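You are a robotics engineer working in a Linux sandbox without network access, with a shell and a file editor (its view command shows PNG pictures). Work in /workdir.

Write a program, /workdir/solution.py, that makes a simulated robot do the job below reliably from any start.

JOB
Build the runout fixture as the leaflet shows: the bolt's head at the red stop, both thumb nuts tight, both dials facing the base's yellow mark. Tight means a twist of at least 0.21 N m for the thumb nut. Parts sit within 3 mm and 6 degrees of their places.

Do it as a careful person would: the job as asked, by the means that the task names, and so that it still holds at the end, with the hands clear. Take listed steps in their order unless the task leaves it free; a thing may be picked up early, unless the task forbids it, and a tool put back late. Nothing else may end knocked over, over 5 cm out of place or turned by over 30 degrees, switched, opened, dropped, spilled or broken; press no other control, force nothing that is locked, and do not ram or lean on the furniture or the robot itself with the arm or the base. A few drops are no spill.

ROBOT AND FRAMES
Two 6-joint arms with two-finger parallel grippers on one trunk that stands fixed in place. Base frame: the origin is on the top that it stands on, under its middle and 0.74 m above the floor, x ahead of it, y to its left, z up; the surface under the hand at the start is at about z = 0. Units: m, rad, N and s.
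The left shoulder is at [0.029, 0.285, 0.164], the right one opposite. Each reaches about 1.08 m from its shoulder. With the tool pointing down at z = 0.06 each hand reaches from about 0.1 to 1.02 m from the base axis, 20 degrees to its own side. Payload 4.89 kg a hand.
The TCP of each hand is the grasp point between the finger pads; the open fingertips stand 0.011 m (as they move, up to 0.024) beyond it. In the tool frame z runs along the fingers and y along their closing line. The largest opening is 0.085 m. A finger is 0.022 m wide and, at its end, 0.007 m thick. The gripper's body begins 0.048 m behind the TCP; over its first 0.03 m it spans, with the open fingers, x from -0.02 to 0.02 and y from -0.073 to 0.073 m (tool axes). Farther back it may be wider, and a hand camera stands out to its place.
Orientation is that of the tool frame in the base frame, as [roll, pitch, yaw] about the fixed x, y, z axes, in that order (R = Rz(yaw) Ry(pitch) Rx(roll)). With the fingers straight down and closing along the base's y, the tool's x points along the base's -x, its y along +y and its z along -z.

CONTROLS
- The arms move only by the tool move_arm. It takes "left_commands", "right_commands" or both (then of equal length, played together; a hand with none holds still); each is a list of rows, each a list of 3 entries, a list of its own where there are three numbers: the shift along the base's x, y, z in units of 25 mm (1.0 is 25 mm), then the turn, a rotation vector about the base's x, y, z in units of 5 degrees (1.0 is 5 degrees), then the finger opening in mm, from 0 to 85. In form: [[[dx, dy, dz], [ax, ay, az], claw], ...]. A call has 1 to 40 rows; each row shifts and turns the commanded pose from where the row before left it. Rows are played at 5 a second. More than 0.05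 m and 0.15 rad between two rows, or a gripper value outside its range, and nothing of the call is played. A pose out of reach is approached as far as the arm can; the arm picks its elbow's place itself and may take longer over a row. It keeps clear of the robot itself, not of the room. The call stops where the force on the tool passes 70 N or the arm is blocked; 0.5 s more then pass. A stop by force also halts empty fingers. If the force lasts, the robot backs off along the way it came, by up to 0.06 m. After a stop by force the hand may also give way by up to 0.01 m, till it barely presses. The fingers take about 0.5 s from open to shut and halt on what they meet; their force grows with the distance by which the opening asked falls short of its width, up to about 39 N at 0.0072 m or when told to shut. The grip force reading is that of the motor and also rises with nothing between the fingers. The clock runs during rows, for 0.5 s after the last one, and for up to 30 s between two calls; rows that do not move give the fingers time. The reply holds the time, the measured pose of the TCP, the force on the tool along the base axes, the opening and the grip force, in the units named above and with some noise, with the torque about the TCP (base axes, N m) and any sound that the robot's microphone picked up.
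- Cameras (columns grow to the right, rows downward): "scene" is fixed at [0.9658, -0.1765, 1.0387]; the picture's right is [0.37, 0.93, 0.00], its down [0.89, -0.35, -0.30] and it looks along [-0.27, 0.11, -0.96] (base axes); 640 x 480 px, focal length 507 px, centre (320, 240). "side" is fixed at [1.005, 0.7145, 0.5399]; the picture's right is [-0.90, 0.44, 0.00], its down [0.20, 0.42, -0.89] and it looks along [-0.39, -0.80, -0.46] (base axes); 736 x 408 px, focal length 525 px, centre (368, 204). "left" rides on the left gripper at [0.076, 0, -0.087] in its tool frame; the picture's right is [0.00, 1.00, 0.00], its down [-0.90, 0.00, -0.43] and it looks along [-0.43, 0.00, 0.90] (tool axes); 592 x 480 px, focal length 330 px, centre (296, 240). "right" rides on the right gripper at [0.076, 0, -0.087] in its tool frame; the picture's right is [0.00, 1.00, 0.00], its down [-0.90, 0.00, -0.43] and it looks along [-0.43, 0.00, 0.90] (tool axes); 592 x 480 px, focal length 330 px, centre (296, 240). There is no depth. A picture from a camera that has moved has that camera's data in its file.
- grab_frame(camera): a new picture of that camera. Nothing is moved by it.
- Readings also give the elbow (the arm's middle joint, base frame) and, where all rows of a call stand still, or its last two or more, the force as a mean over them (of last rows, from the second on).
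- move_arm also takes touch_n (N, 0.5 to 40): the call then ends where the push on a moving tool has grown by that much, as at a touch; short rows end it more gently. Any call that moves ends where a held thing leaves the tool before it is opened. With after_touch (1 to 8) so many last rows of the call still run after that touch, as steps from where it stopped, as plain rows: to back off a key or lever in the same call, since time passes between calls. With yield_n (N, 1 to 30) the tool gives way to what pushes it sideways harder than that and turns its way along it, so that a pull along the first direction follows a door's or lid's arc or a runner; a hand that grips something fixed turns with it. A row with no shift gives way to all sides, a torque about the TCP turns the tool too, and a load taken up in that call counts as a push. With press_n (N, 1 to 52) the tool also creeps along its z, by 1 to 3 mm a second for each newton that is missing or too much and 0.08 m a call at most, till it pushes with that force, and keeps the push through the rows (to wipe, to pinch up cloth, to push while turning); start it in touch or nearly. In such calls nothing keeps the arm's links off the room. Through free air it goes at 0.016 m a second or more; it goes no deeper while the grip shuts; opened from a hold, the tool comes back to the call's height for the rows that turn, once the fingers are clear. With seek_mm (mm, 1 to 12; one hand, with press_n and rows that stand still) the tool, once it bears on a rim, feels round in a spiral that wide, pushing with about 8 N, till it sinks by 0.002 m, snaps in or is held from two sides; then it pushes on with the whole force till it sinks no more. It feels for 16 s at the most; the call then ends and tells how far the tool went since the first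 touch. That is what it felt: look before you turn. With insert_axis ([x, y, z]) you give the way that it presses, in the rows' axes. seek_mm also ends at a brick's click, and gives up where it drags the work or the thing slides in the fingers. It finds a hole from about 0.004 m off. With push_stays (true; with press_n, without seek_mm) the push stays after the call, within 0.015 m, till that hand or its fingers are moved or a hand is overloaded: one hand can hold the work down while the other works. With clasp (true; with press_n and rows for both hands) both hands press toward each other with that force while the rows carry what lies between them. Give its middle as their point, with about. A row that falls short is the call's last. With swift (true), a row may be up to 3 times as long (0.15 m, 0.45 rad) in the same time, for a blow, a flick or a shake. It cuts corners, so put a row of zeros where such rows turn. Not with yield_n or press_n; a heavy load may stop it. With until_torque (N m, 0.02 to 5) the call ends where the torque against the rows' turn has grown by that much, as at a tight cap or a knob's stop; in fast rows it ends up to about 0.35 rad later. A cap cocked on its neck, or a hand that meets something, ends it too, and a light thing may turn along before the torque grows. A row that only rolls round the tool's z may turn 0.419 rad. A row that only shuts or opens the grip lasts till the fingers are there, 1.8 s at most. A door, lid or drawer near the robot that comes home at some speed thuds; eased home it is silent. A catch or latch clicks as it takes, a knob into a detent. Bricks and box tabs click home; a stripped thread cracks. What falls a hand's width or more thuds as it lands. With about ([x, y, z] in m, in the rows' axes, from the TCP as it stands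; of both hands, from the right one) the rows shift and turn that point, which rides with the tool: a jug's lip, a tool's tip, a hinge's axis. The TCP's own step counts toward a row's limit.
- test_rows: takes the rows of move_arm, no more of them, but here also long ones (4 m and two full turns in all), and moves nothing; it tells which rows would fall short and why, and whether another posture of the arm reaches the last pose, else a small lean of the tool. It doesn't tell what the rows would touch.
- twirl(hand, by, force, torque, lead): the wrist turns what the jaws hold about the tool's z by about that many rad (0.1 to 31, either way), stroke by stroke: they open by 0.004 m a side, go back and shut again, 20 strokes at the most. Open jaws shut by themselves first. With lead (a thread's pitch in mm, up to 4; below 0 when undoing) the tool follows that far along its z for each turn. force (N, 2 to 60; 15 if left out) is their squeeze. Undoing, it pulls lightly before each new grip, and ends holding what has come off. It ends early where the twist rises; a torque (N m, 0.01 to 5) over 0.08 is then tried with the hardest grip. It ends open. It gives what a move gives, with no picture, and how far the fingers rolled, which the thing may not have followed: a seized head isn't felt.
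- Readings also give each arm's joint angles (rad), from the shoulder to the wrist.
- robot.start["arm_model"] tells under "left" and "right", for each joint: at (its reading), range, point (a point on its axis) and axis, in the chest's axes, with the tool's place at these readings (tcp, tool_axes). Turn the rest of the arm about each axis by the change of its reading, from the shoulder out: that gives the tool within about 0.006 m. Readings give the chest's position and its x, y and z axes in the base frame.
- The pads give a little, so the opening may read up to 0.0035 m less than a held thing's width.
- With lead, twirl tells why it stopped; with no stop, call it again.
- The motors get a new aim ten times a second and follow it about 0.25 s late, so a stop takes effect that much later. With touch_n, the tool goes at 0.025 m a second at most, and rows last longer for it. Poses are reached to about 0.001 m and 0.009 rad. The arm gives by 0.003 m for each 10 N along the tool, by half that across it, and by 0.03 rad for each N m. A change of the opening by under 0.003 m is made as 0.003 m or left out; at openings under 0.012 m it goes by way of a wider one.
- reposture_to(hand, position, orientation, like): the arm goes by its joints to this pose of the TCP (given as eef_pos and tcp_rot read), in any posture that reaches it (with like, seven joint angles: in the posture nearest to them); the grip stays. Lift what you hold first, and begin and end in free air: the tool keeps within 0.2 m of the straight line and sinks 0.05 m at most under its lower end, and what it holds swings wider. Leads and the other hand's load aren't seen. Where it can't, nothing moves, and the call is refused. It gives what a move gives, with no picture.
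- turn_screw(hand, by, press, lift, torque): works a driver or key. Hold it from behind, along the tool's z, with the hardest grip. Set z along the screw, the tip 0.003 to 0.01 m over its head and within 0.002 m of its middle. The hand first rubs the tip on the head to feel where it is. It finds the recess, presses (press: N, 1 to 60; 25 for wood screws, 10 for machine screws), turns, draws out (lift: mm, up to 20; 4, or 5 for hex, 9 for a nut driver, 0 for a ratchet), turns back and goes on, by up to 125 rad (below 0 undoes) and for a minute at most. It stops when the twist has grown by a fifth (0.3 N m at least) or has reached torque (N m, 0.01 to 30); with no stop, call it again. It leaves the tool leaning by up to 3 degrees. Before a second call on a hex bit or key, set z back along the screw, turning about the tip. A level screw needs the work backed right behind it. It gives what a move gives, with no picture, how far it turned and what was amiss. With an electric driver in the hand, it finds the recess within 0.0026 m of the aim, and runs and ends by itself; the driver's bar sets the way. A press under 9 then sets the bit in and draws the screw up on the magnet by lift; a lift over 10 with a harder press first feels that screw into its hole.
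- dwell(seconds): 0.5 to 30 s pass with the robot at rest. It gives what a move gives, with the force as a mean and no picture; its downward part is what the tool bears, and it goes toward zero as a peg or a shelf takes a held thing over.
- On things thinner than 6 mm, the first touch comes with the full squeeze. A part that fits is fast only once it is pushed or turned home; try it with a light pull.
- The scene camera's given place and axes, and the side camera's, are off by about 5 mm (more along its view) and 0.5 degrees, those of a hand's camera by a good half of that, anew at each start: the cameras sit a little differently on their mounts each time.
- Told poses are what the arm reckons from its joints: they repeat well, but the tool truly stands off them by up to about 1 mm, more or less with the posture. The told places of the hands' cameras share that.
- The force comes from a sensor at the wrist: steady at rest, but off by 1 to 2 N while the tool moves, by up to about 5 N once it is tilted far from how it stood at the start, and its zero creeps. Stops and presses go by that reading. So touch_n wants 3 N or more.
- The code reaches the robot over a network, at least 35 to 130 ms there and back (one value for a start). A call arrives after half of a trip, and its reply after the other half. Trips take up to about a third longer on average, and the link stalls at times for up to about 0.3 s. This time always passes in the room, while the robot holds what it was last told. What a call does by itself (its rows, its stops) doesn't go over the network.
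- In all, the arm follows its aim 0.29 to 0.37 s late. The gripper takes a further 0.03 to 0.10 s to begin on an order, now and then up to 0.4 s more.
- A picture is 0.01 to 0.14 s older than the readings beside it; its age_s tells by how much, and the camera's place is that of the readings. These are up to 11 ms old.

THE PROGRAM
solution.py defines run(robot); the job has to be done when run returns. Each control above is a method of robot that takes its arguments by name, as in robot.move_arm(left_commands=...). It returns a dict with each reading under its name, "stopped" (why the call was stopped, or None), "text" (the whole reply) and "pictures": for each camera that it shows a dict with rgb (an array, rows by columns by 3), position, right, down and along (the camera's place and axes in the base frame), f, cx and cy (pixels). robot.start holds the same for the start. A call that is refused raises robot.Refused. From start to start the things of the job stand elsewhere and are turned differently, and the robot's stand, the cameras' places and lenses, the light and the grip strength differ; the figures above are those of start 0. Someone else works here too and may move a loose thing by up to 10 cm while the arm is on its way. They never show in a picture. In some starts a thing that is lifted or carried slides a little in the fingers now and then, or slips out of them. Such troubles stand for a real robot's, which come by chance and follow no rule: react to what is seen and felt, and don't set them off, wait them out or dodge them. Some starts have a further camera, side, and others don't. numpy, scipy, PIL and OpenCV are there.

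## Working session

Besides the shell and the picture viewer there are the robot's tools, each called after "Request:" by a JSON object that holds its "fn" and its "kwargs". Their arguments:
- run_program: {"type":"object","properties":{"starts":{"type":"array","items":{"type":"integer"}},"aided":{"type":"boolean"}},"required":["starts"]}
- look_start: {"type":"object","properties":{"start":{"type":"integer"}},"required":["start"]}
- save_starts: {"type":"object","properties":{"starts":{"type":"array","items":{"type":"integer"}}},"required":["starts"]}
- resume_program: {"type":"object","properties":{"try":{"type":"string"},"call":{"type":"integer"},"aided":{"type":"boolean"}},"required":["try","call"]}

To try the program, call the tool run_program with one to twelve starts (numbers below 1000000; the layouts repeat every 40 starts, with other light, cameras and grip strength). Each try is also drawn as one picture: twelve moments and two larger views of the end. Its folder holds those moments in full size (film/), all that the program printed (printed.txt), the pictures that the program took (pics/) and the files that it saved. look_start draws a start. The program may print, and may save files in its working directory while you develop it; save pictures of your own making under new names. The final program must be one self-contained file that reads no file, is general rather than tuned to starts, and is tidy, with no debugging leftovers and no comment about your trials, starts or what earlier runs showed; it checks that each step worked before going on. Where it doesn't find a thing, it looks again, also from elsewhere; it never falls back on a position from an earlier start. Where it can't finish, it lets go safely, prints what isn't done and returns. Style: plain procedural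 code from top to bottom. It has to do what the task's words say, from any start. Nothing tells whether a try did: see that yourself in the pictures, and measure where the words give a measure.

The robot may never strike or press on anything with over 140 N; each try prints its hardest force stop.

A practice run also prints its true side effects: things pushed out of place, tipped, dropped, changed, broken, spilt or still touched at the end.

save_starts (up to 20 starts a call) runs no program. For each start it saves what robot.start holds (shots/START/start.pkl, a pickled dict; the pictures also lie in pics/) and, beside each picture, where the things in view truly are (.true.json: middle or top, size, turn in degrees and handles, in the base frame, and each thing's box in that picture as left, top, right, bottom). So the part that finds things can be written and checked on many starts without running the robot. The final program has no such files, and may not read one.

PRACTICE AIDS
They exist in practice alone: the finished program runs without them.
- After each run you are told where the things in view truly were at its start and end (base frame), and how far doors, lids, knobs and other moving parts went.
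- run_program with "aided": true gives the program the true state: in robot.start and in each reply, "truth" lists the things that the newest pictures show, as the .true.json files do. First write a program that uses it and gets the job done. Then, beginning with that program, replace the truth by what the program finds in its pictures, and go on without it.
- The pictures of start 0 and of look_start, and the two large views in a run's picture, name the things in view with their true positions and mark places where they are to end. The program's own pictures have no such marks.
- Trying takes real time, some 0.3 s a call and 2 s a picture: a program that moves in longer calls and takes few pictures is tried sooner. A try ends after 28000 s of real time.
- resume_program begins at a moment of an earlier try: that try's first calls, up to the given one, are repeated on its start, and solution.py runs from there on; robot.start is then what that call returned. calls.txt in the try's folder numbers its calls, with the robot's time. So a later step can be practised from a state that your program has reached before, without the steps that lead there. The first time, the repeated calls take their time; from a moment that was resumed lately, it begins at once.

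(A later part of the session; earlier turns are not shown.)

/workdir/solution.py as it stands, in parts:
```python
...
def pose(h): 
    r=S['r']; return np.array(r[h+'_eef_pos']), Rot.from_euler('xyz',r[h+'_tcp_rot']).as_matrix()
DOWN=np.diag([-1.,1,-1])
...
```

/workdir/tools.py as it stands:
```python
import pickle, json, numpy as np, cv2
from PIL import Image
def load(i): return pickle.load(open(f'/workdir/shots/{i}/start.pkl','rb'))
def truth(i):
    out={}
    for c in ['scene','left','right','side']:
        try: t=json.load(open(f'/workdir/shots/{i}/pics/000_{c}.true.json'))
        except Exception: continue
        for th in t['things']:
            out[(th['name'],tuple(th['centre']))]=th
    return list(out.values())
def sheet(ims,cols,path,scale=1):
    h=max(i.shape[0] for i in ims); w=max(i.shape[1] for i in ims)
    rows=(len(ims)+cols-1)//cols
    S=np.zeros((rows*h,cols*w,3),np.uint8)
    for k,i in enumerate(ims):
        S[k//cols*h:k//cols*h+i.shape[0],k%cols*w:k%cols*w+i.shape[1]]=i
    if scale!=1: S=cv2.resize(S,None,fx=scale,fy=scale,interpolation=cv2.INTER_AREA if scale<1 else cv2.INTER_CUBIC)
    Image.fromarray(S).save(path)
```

View /workdir/tmp/a.png

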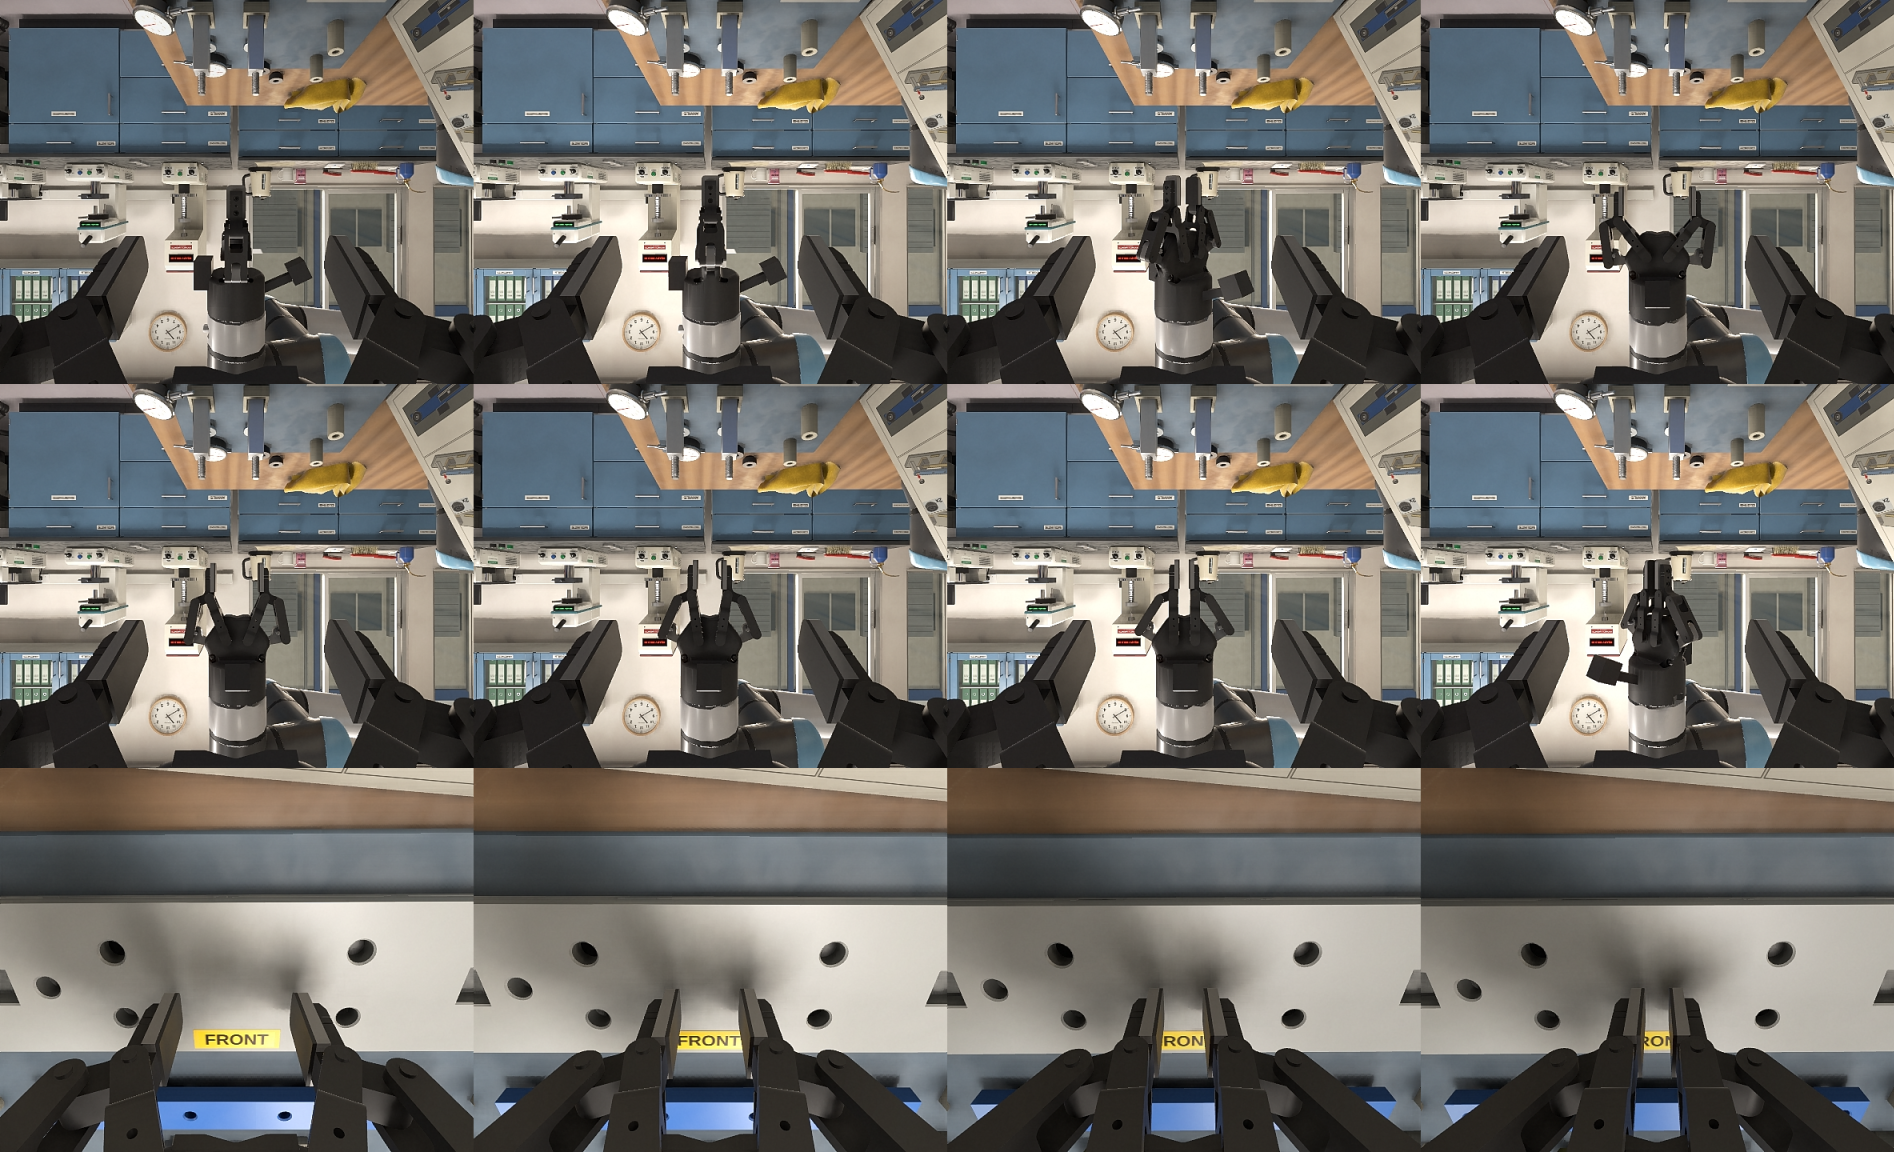

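```bash
cd /workdir; cat >> tools.py <<'E'
from scipy.spatial.transform import Rotation as Rot
def tcp(r,h):
    T=np.eye(4); T[:3,:3]=Rot.from_euler('xyz',r[h+'_tcp_rot']).as_matrix(); T[:3,3]=r[h+'_eef_pos']; return T
def camT(p):
    T=np.eye(4); T[:3,:3]=np.array([p['right'],p['down'],p['along']]).T; T[:3,3]=p['position']; return T
def rect(rgb,C,f,o,ex,ey,xr,yr,res,grid=10,gamma=1):
    xs=np.arange(xr[0],xr[1],res); ys=np.arange(yr[0],yr[1],res)
    X,Y=np.meshgrid(xs,ys); P=np.array(o)+X[...,None]*np.array(ex)/1000+Y[...,None]*np.array(ey)/1000
    Q=(P-C[:3,3])@C[:3,:3]; u=Q[...,0]/Q[...,2]*f+rgb.shape[1]/2-0.5; v=Q[...,1]/Q[...,2]*f+rgb.shape[0]/2-0.5
    im=cv2.remap(rgb,u.astype('f4'),v.astype('f4'),cv2.INTER_CUBIC)
    im=(255*(im/255.)**gamma).astype(np.uint8)
    if grid:
        ov=im.copy()
        for x in range(int(np.ceil(xr[0]/grid))*grid,int(xr[1]),grid):
            c=int(round((x-xr[0])/res)); cv2.line(ov,(c,0),(c,len(ys)),(0,255,0) if x%(5*grid) else (255,0,0))
            if x%(2*grid)==0: cv2.putText(im,str(x),(c+1,10),0,.38,(255,255,0)); cv2.putText(ov,str(x),(c+1,10),0,.38,(255,255,0))
        for y in range(int(np.ceil(yr[0]/grid))*grid,int(yr[1]),grid):
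            c=int(round((y-yr[0])/res)); cv2.line(ov,(0,c),(len(xs),c),(0,255,0) if y%(5*grid) else (255,0,0))
            if y%(2*grid)==0: cv2.putText(im,str(y),(0,c-1),0,.38,(255,255,0)); cv2.putText(ov,str(y),(0,c-1),0,.38,(255,255,0))
        im=cv2.addWeighted(im,.7,ov,.3,0)
    return im
E
python3 -c "
from tools import *
P=pickle.load(open('runs/005_start0/pics.pkl','rb'))
ims=[]
for i,ax in((62,0),(64,1),(66,1),(67,1)):
    p=P[i]; T=tcp(p['r'],'left')
    ims.append(rect(p['pic']['rgb'],camT(p['pic']),p['pic']['f'],T[:3,3],T[:3,ax],T[:3,2],(-90,115),(-200,40),0.42,gamma=0.55))
sheet(ims,4,'tmp/a.png')
for i in (0,3,40):
    p=P[i]; print(np.round(np.linalg.inv(tcp(p['r'],p['cam']))@camT(p['pic']),4))
for i in range(0,40,4):
    s=load(i); print(np.round((np.linalg.inv(tcp(s,'left'))@camT(s['pictures']['left']))[:3,2:].T.ravel(),4), s['pictures']['left']['f'],s['pictures']['right']['f'],s['pictures']['left']['rgb'].shape,s['pictures']['scene']['rgb'].shape)
"
```

```text
[[ 3.000e-04 -9.022e-01 -4.314e-01  7.770e-02]
 [ 1.000e+00  7.000e-04 -9.000e-04  1.200e-03]
 [ 1.200e-03 -4.314e-01  9.022e-01 -8.620e-02]
 [ 0.000e+00  0.000e+00  0.000e+00  1.000e+00]]
[[-1.0000e-03 -9.0180e-01 -4.3210e-01  7.6600e-02]
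 [ 1.0001e+00 -1.0000e-04 -2.0000e-03  1.8000e-03]
 [ 1.7000e-03 -4.3210e-01  9.0180e-01 -8.6400e-02]
 [ 0.0000e+00  0.0000e+00  0.0000e+00  1.0000e+00]]
[[-1.900e-03 -9.025e-01 -4.304e-01  7.650e-02]
 [ 1.000e+00 -1.500e-03 -1.600e-03  1.000e-04]
 [ 8.000e-04 -4.305e-01  9.027e-01 -8.740e-02]
 [ 0.000e+00  0.000e+00  0.000e+00  1.000e+00]]
[-4.320e-01 -2.000e-04  9.018e-01  7.660e-02  1.000e-04 -8.740e-02] 329.8 329.8 (480, 592, 3) (480, 640, 3)
[-4.296e-01  2.600e-03  9.031e-01  7.610e-02  1.000e-04 -8.770e-02] 329.8 329.8 (480, 592, 3) (480, 640, 3)
[-4.300e-01 -1.000e-04  9.029e-01  7.620e-02  0.000e+00 -8.730e-02] 329.8 329.8 (480, 592, 3) (480, 640, 3)
[-4.312e-01  9.000e-04  9.022e-01  7.630e-02 -0.000e+00 -8.760e-02] 329.8 329.8 (480, 592, 3) (480, 640, 3)
[-4.315e-01 -4.000e-04  9.021e-01  7.640e-02 -3.000e-04 -8.730e-02] 329.8 329.8 (480, 592, 3) (480, 640, 3)
[-4.293e-01  1.300e-03  9.031e-01  7.660e-02 -2.000e-04 -8.740e-02] 329.8 329.8 (480, 592, 3) (480, 640, 3)
[-4.293e-01 -6.000e-04  9.032e-01  7.600e-02 -1.000e-04 -8.740e-02] 329.8 329.8 (480, 592, 3) (480, 640, 3)
[-4.297e-01  0.000e+00  9.030e-01  7.620e-02  3.000e-04 -8.710e-02] 329.8 329.8 (480, 592, 3) (480, 640, 3)
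[-4.291e-01  1.100e-03  9.033e-01  7.640e-02  2.000e-04 -8.720e-02] 329.8 329.8 (480, 592, 3) (480, 640, 3)
[-4.289e-01 -6.000e-04  9.034e-01  7.620e-02  1.000e-04 -8.740e-02] 329.8 329.8 (480, 592, 3) (480, 640, 3)
```

View /workdir/tmp/a.png

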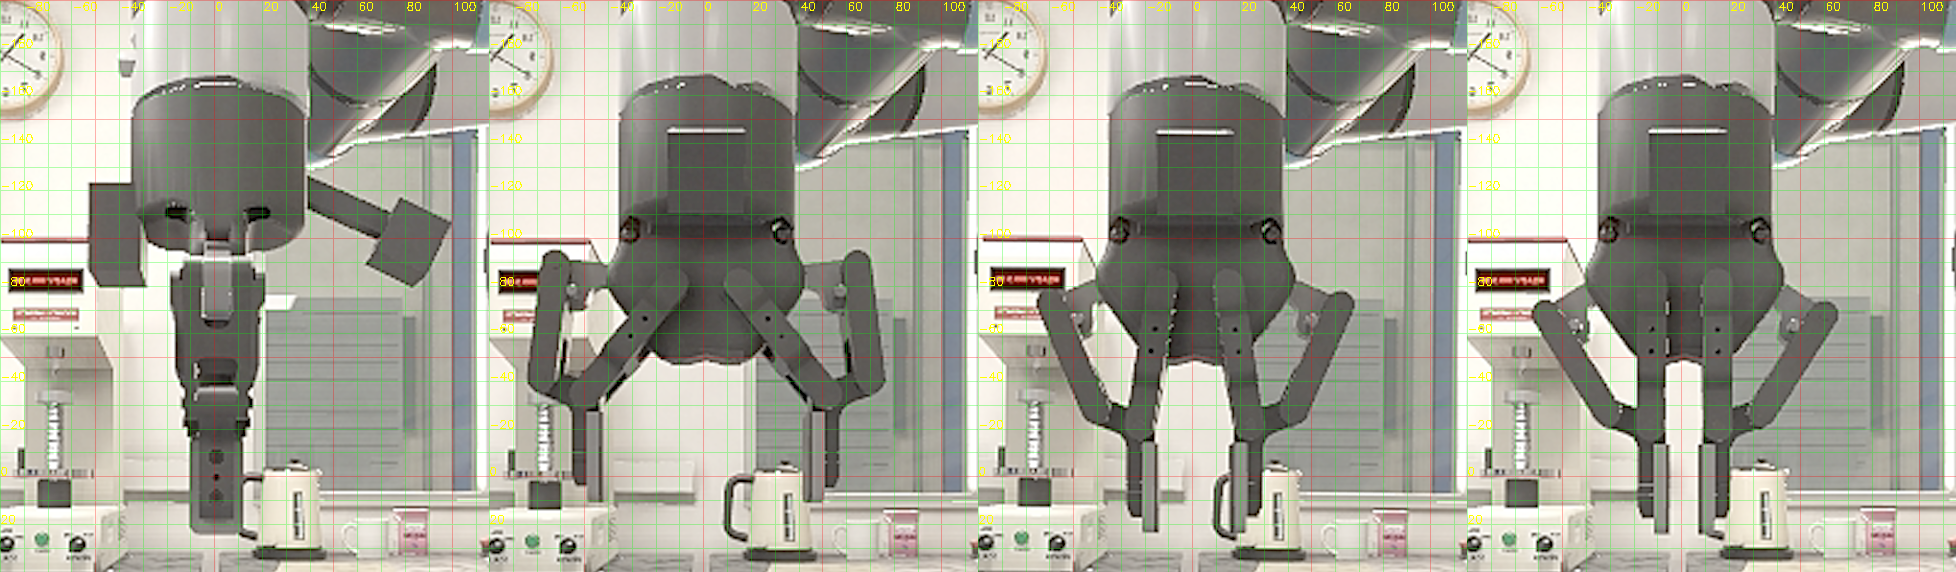

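```bash
cd /workdir
python3 -c "
from tools import *
P=pickle.load(open('runs/005_start0/pics.pkl','rb'))
M=np.eye(4); M[:3,:3]=np.array([[0,1,0],[-.902,0,-.4317],[-.4317,0,.902]]).T; M[:3,3]=[.0763,0,-.0874]
for i in list(range(0,12))+[19,22,37,38,41,45,47,52]:
    p=P[i]; C=camT(p['pic']); D=tcp(p['r'],p['cam'])@M
    print(i,p['cam'],np.round((C[:3,3]-D[:3,3])*1000,1),np.round(Rot.from_matrix(C[:3,:3]@D[:3,:3].T).as_rotvec()*1000,1))
ims=[]
for i in (0,4):
    p=P[i]
    ims.append(rect(p['pic']['rgb'],camT(p['pic']),p['pic']['f'],[0.49,-0.05,0.026],[0,1,0],[1,0,0],(-170,170),(-60,60),0.2))
sheet(ims,1,'tmp/a.png')
"
```

```text
0 right [-1.4  1.2 -1.2] [-1.2  0.4  0.3]
1 right [-1.2  1.2 -0.8] [-1.3  0.4  0.4]
2 right [-1.6  1.2 -1.1] [-2.3  0.9 -0.4]
3 right [-1.6  0.9 -1. ] [-1.  -1.6 -0.7]
4 right [-1.1  1.2 -1. ] [-1.4 -1.6  0.4]
5 right [-1.4  1.3 -1. ] [-1.3 -1.3 -0.1]
6 right [-1.1  1.2 -1.2] [-2.3 -0.2  0.2]
7 right [-1.3  1.1 -0.9] [0.4 0.3 1. ]
8 right [-1.1  1.3 -1. ] [ 0.6 -1.5  0.4]
9 right [-1.4  1.5 -1. ] [-0.5 -1.1  0.4]
10 right [-1.5  1.  -1.4] [ 0.3 -3.2 -0.6]
11 right [-1.   1.3 -1. ] [-0.3  0.2  0.1]
19 right [-0.9  1.1 -1. ] [ 0.9 -1.2 -0.2]
22 right [-1.4  1.1 -1.1] [ 0.1 -1.3  1.4]
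37 left [-0.2  0.1  0.2] [-0.7 -0.1 -0.8]
38 left [-0.4 -0.1  0.1] [-0.6 -0.4 -1.1]
41 left [0.  0.1 0. ] [-1.9 -1.7  0.1]
45 left [ 0.1 -0.1  0.2] [ 1.  -1.6 -0.3]
47 left [-0.3  0.1  0.4] [ 0.2 -4.2 -0.5]
52 left [-0.2  0.1  0.1] [ 2.  -1.4 -0.6]
```

View /workdir/tmp/a.png

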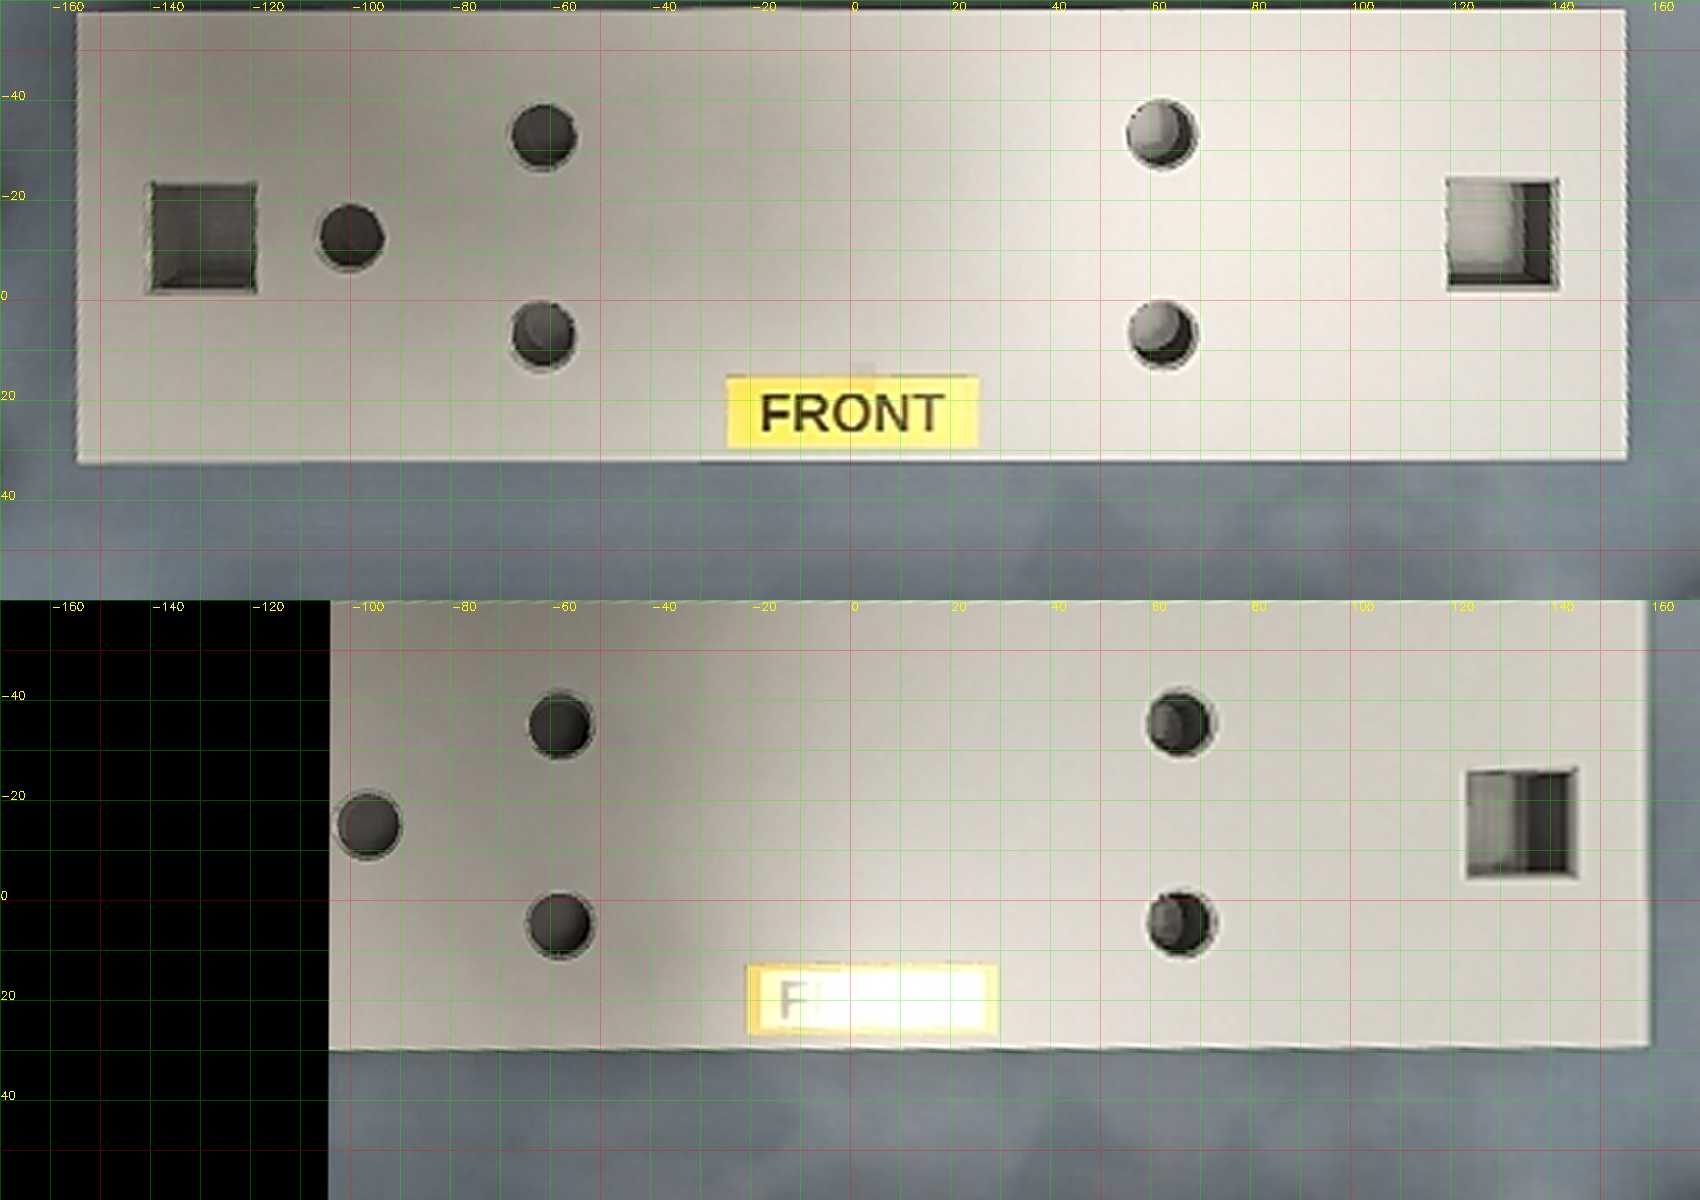

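```bash
mkdir -p /workdir/src; cd /workdir; cat > src/a_head.py <<'E'
"""Builds the runout fixture: dowels, risers, vee blocks, stop, bolt, columns, bridge, washers, thumb nuts, dials.

Every part is a small solid model. The hand cameras find a part by fitting its edges in several pictures, a height map
of the bench decides how it can be gripped and carried, and every step is checked by feel and by sight.
Lengths are in metres, except in the tables of shapes, which are in millimetres.
"""
from types import SimpleNamespace as Record

import cv2
import numpy as np
from scipy.spatial.transform import Rotation

MM = 0.001
EYE = np.eye(4)
X, Y, Z = np.eye(3)


class Trouble(Exception):
    """A step did not work and may be tried again."""


class Stuck(Exception):
    """The job cannot be finished."""


E
cat > src/b_geom.py <<'E'
# ---------------------------------------------------------------- frames and solids

def frame(at=(0, 0, 0), turn=(0, 0, 0)):
    """A 4x4 pose from a position and a rotation vector."""
    pose = np.eye(4)
    pose[:3, :3] = Rotation.from_rotvec(turn).as_matrix()
    pose[:3, 3] = at
    return pose


def shift(x, y, z):
    """A shift in millimetres."""
    return frame(np.array([x, y, z]) * MM)


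def spin(axis, degrees):
    return frame(turn=np.radians(degrees) * np.asarray(axis, float))


def moved(pose, by=(0, 0, 0), turn=(0, 0, 0)):
    """The pose turned about its own origin and shifted, both along the outer axes."""
    result = frame(pose[:3, 3] + by, turn)
    result[:3, :3] = result[:3, :3] @ pose[:3, :3]
    return result


def gap(start, end):
    """The shift and the rotation vector that lead from one pose to another."""
    return end[:3, 3] - start[:3, 3], Rotation.from_matrix(end[:3, :3] @ start[:3, :3].T).as_rotvec()


def apply(pose, points):
    return points @ pose[:3, :3].T + pose[:3, 3]


def inverse(pose):
    return np.linalg.inv(pose)


def norm(vectors):
    return np.linalg.norm(vectors, axis=-1)


def unit(vectors):
    return vectors / (norm(vectors)[..., None] + 1e-12)


def degrees_between(a, b):
    return np.degrees(np.arccos(np.clip(unit(a) @ unit(b), -1, 1)))


def steps(low, high, most):
    return np.linspace(low, high, int(np.ceil((high - low) / most)) + 1)


def lattice(*axes):
    return np.stack(np.meshgrid(*axes, indexing="ij"), -1).reshape(-1, len(axes))


def rectangle(length, width, x=0, y=0):
    return np.array([[1, -1], [1, 1], [-1, 1], [-1, -1]]) * [length / 2, width / 2] + [x, y]


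def circle(diameter, x=0, y=0, sides=24):
    angle = np.arange(sides) * 2 * np.pi / sides
    return np.c_[np.cos(angle), np.sin(angle)] * diameter * 0.502 + [x, y]


def edge_samples(a, b, one, other, smooth, pitch):
    """Points along an edge; each row holds place, direction, the two face normals and whether it is rounded."""
    count = max(1, round(norm(b - a) / pitch))
    points = a + (np.arange(count)[:, None] + 0.5) / count * (b - a)
    return np.c_[points * MM, np.tile(np.r_[unit(b - a), one, other, smooth], (count, 1))]


def placed_edges(edges, place):
    turned = edges[:, 3:12].reshape(-1, 3) @ place[:3, :3].T
    return np.c_[apply(place, edges[:, :3]), turned.reshape(-1, 9), edges[:, 12]]


def prism(outline, low, high, place=EYE, pitch=2.5, skin=1.5):
    """A convex solid: an anticlockwise outline drawn along z. With many sides it counts as round."""
    outline = np.asarray(outline, float)
    foot, top = (np.c_[outline, np.full(len(outline), z)] for z in (low, high))
    sides = unit(np.cross(np.roll(foot, -1, 0) - foot, Z))
    edges, points = [], []
    for i, side in enumerate(sides):
        j = (i + 1) % len(sides)
        edges += [edge_samples(foot[i], foot[j], side, -Z, 0, pitch), edge_samples(top[i], top[j], side, Z, 0, pitch),
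                  edge_samples(foot[j], top[j], side, sides[j], len(sides) > 8, pitch)]
        length = norm(foot[j] - foot[i])
        wall = lattice(steps(0, length, skin), steps(0, high - low, skin))
        points.append(foot[i] + wall[:, :1] / length * (foot[j] - foot[i]) + wall[:, 1:] * Z)
    offsets = (sides * foot).sum(1)
    cap = lattice(*(steps(a, b, skin) for a, b in zip(outline.min(0), outline.max(0))), [low, high])
    points.append(cap[(cap @ sides.T <= offsets + 1e-6).all(1)])
    normals = np.vstack([sides, Z, -Z]) @ place[:3, :3].T
    return Record(normals=normals, offsets=np.r_[offsets, high, -low] * MM + normals @ place[:3, 3],
                  edges=placed_edges(np.vstack(edges), place), skin=apply(place, np.vstack(points) * MM),
                  corners=apply(place, np.vstack([foot, top]) * MM))


def block(xs, ys, zs, **options):
    return prism(rectangle(abs(xs[1] - xs[0]), abs(ys[1] - ys[0]), np.mean(xs), np.mean(ys)), *sorted(zs), **options)


def mark(outline, z, facing=1, place=EYE, pitch=2.5):
    """The rim of a hole or a label on a flat face."""
    points = np.c_[outline, np.full(len(outline), z)]
    edges = [edge_samples(a, b, facing * Z, facing * Z, 0, pitch) for a, b in zip(points, np.roll(points, -1, 0))]
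    return placed_edges(np.vstack(edges), place)


def depth_in(solid, points):
    return (solid.offsets - points @ solid.normals.T).min(-1)


def shape(solids, marks=()):
    """Solids joined into one model, without the edges that lie in the joints."""
    edges = list(marks)
    for solid in solids:
        own = solid.edges
        keep = np.ones(len(own), bool)
        for other in solids:
            if other is not solid:
                for side in (-1, 1):
                    keep &= depth_in(other, own[:, :3] + side * 0.2 * MM * unit(own[:, 6:9] - own[:, 9:12])) < 0
        edges.append(own[keep])
    skin = np.vstack([solid.skin for solid in solids])
    return Record(solids=solids, edges=np.vstack(edges), skin=skin, radius=norm(skin).max(),
                  corners=np.vstack([solid.corners for solid in solids]))


def screened(points, eye, solids):
    """Which of the points are hidden from the eye by one of the solids."""
    hidden = np.zeros(len(points), bool)
    for solid in solids:
        near = solid.offsets - 0.25 * MM - points @ solid.normals.T
        far = solid.offsets - 0.25 * MM - solid.normals @ eye
        crossing = near / (near - far + 1e-12)
        enter = np.where(near < 0, np.where(far < 0, 2, crossing), 0).max(1)
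        leave = np.where(far < 0, crossing, 1).min(1)
        hidden |= enter < leave
    return hidden


E
cat > dev1.py <<'E'
exec(open('/workdir/src/a_head.py').read()+open('/workdir/src/b_geom.py').read())
import tools, pickle
from scipy.optimize import least_squares
P=pickle.load(open('runs/005_start0/pics.pkl','rb'))
MOUNT=np.eye(4); MOUNT[:3,:3]=Rotation.from_matrix(np.array([[0,1,0],[-.9025,0,-.4305],[-.4305,0,.9025]]).T).as_matrix(); MOUNT[:3,3]=[.0763,0,-.0874]
def mkview(p):
    rgb=p['pic']['rgb']; im=cv2.GaussianBlur(rgb.astype('f4'),(0,0),0.6)
    lev=cv2.GaussianBlur(im.mean(2),(0,0),4)[...,None]+25
    return Record(rgb=rgb,tool=tools.tcp(p['r'],p['cam']),told=tools.camT(p['pic']),f=p['pic']['f'],centre=np.array([p['pic']['cx'],p['pic']['cy']])-.5,
       gx=cv2.Sobel(im,-1,1,0,scale=1/8)/lev,gy=cv2.Sobel(im,-1,0,1,scale=1/8)/lev)
def project(v,pts):
    q=(pts-v.pose[:3,3])@v.pose[:3,:3]; return v.f*q[...,:2]/q[...,2:]+v.centre
def visible(v,m,pose):
    eye=apply(inverse(pose),v.pose[:3,3]); e=m.edges; ray=unit(eye-e[:,:3])
    a,b=(ray*e[:,6:9]).sum(1),(ray*e[:,9:12]).sum(1)
    e=e[np.where(e[:,12]>0,a*b<0,np.maximum(a,b)>0.05)]
    e=e[~screened(e[:,:3],eye,m.solids)]
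    px=project(v,apply(pose,e[:,:3]))
    return e[(px[:,0]>4)&(px[:,0]<587)&(px[:,1]>4)&(px[:,1]<288)]
def match(v,e,pose,reach):
    pts=apply(pose,e[:,:3]); px=project(v,pts); t=unit(project(v,pts+1e-4*e[:,3:6]@pose[:3,:3].T)-px); n=t[:,::-1]*[1,-1]
    d=np.arange(-np.ceil(2*reach)*2-1,np.ceil(2*reach)*2+2)*.5
    at=(px[:,None]+d[None,:,None]*n[:,None]).astype('f4')
    gx,gy=(cv2.remap(g,at,None,cv2.INTER_CUBIC) for g in (v.gx,v.gy))
    s=norm(gx*n[:,None,:1]+gy*n[:,None,1:])-0.8*norm(gx*t[:,None,:1]+gy*t[:,None,1:])
    mid=s[:,1:-1]; val=np.where((mid>=s[:,:-2])&(mid>s[:,2:])&(mid>0),mid/(abs(mid)+.08),0)*np.exp(-.5*(d[1:-1]/reach)**2)
    k=val.argmax(1)+1; i=np.arange(len(k)); a,b,c=s[i,k-1],s[i,k],s[i,k+1]
    off=d[k]+.5*np.clip(.5*(a-c)/(a-2*b+c-1e-9),-1,1)
    return n,(px*n).sum(1)+off,val.max(1)
def draw(v,m,pose,im=None,sc=3,col=(0,255,0)):
    if im is None: im=cv2.resize(v.rgb,None,fx=sc,fy=sc,interpolation=cv2.INTER_CUBIC)
    for p in project(v,apply(pose,visible(v,m,pose)[:,:3])): cv2.circle(im,(int(round((p[0]+.5)*sc-.5)),int(round((p[1]+.5)*sc-.5))),1,col,-1)
    return im
E
cat > t1.py <<'E'
exec(open('dev1.py').read())
base=shape([block((-45,45),(-155,155),(10,26),pitch=5,skin=10)],[mark(circle(13.4,x,y),26) for x,y in((20,62),(-20,62),(20,-62),(-20,-62),(0,-100))]+[mark(rectangle(21.6,21.6,0,y),26) for y in(-130,130)])
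base.edges=base.edges[base.edges[:,2]>0.0255]
out={}
for h,idx in(('right',range(12)),('left',range(37,49))):
  V=[mkview(P[i]) for i in idx]
  for mode in('tool','told','mix'):
    for v in V:
        v.t=v.tool.copy() if mode=='tool' else v.told@inverse(MOUNT)
        if mode=='mix': v.t[:3,3]=v.tool[:3,3]
    x=np.zeros(13)
    def setp(x):
        for v in V: v.pose=v.t@MOUNT@frame(x[:3],x[3:6]); v.f=329.8*(1+x[12])
        return frame([.475+x[6],-.05+x[7],x[8]],x[9:12])
    for reach in(8,8,5,3,2,1.5,1,1):
        B=setp(x); E=[visible(v,base,B) for v in V]; Mt=[match(v,e,B,reach) for v,e in zip(V,E)]
        def res(x,split=False):
            B=setp(x); r=[((project(v,apply(B,e[:,:3]))*n).sum(1)-c)*np.sqrt(w) for v,e,(n,c,w) in zip(V,E,Mt)]
            return r if split else np.concatenate(r)
        x=least_squares(res,x,loss='cauchy',f_scale=reach/2,x_scale=1e-3).x
    print(h,mode,np.round(x*1000,2),np.round([np.median(abs(r)) for r in res(x,True)],2))
    B=setp(x); per=[]
    for v,e,(n,c,w) in zip(V,E,Mt):
        y=least_squares(lambda y:((project(v,apply(moved(B,[y[0],y[1],0],[0,0,y[2]]),e[:,:3]))*n).sum(1)-c)*np.sqrt(w),np.zeros(3),loss='cauchy',f_scale=.5,x_scale=1e-3).x; per.append(y*1000)
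    print('  per view rms',np.round(np.std(per,0),2),np.round(np.abs(per).max(0),2))
    if mode=='tool': out[h]=(MOUNT@frame(x[:3],x[3:6]),B)
pickle.dump(out,open('tmp/cal0.pkl','wb'))
tools.sheet([draw(V[0],base,B)[200:900]],1,'tmp/a.png')
E
python3 t1.py
```

```text
right tool [ 0.46 -1.48 -2.83  0.89 -0.46  1.63  0.04 -0.06  3.31  0.87  2.43  0.45
 -2.2 ] [0.28 0.22 0.21 0.36 0.26 0.15 0.18 0.24 0.21 0.18 0.37 0.27]
  per view rms [0.08 0.17 0.52] [0.16 0.34 1.1 ]
right told [-0.16 -0.91 -3.94  1.32  2.16  1.   -0.86  0.81  3.27  1.03 -0.9   1.87
 -1.59] [0.31 0.32 0.24 0.22 0.25 0.22 0.17 0.22 0.18 0.13 0.25 0.4 ]
  per view rms [0.08 0.1  0.42] [0.17 0.18 0.85]
right mix [ 0.24 -1.12 -2.94  2.01  0.55  1.82  0.26 -0.2   3.31  0.01  1.87  0.64
 -1.61] [0.28 0.24 0.21 0.2  0.27 0.15 0.16 0.21 0.21 0.12 0.3  0.24]
  per view rms [0.04 0.08 0.29] [0.09 0.17 0.5 ]
left tool [ 1.77 -0.93 -1.14  0.45 -2.4   1.03 -0.08 -0.12  4.11  0.05  1.69  0.17
 -1.4 ] [0.34 0.33 0.32 0.35 0.26 0.24 0.21 0.33 0.26 0.13 0.28 0.39]
  per view rms [0.1  0.16 0.75] [0.19 0.26 1.72]
left told [ 1.4  -0.24 -0.61  2.28 -0.95  0.27  0.33 -0.39  4.33 -0.54 -0.61  1.11
 -3.55] [0.3  0.31 0.31 0.19 0.19 0.16 0.18 0.27 0.26 0.21 0.33 0.26]
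  per view rms [0.06 0.1  0.31] [0.13 0.19 0.65]
left mix [ 1.58 -0.64 -0.73  1.92 -1.77  1.6   0.2  -0.2   3.72 -1.13  0.   -0.4
 -1.49] [0.3  0.38 0.28 0.24 0.27 0.18 0.17 0.28 0.33 0.18 0.33 0.26]
  per view rms [0.08 0.11 0.25] [0.18 0.18 0.52]
```

```bash
cd /workdir
sed -i "s/if mode=='tool': out/if mode=='mix': out/" t1.py; python3 t1.py >/dev/null; cat >> dev1.py <<'E'
def getview(i):
    v=mkview(P[i]); cal=pickle.load(open('tmp/cal0.pkl','rb'))[P[i]['cam']]
    t=v.told@inverse(MOUNT); t[:3,3]=v.tool[:3,3]; v.pose=t@cal[0]; v.f=329.8*(1-.0015); return v
E
cat > t2.py <<'E'
exec(open('dev1.py').read())
def crop(i,c,r=0.05,size=440):
    v=getview(i); p=project(v,np.array(c)); R=r*330/norm(v.pose[:3,3]-c)
    return cv2.warpAffine(v.rgb,np.array([[size/2/R,0,size/2-p[0]*size/2/R],[0,size/2/R,size/2-p[1]*size/2/R]]),(size,size),flags=cv2.INTER_CUBIC)
ims=[crop(i,[0.726,-0.436,0.015]) for i in(19,21)]+[crop(i,[0.342,-0.312,0.014]) for i in(22,24)]+[crop(28,[0.53,-0.245,0.027],.035),crop(27,[0.44,-0.312,0.042]),crop(49,[.61,.147,.06],.08),crop(51,[.61,.147,.06],.08),crop(52,[.66,.28,.02],.06),crop(54,[.66,.28,.02],.06),crop(55,[.55,.32,.01],.07),crop(33,[.65,-.05,.026],.1)]
tools.sheet(ims,4,'tmp/a.png')
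ims=[]
for i,yr in((6,(-360,0)),(43,(0,360))):
    v=getview(i); ims.append(tools.rect(v.rgb,v.pose,v.f,[0.475,-0.05,0.01],[0,1,0],[1,0,0],yr,(-110,240),0.4))
v=getview(26); ims[0]=tools.rect(v.rgb,v.pose,v.f,[0.475,-0.05,0.01],[0,1,0],[1,0,0],(-390,-30),(-110,240),0.4)
v=getview(59); ims[1]=tools.rect(v.rgb,v.pose,v.f,[0.475,-0.05,0.01],[0,1,0],[1,0,0],(30,390),(-110,240),0.4)
tools.sheet(ims,2,'tmp/b.png')
E
python3 t2.py
```

```text
(no output)
```

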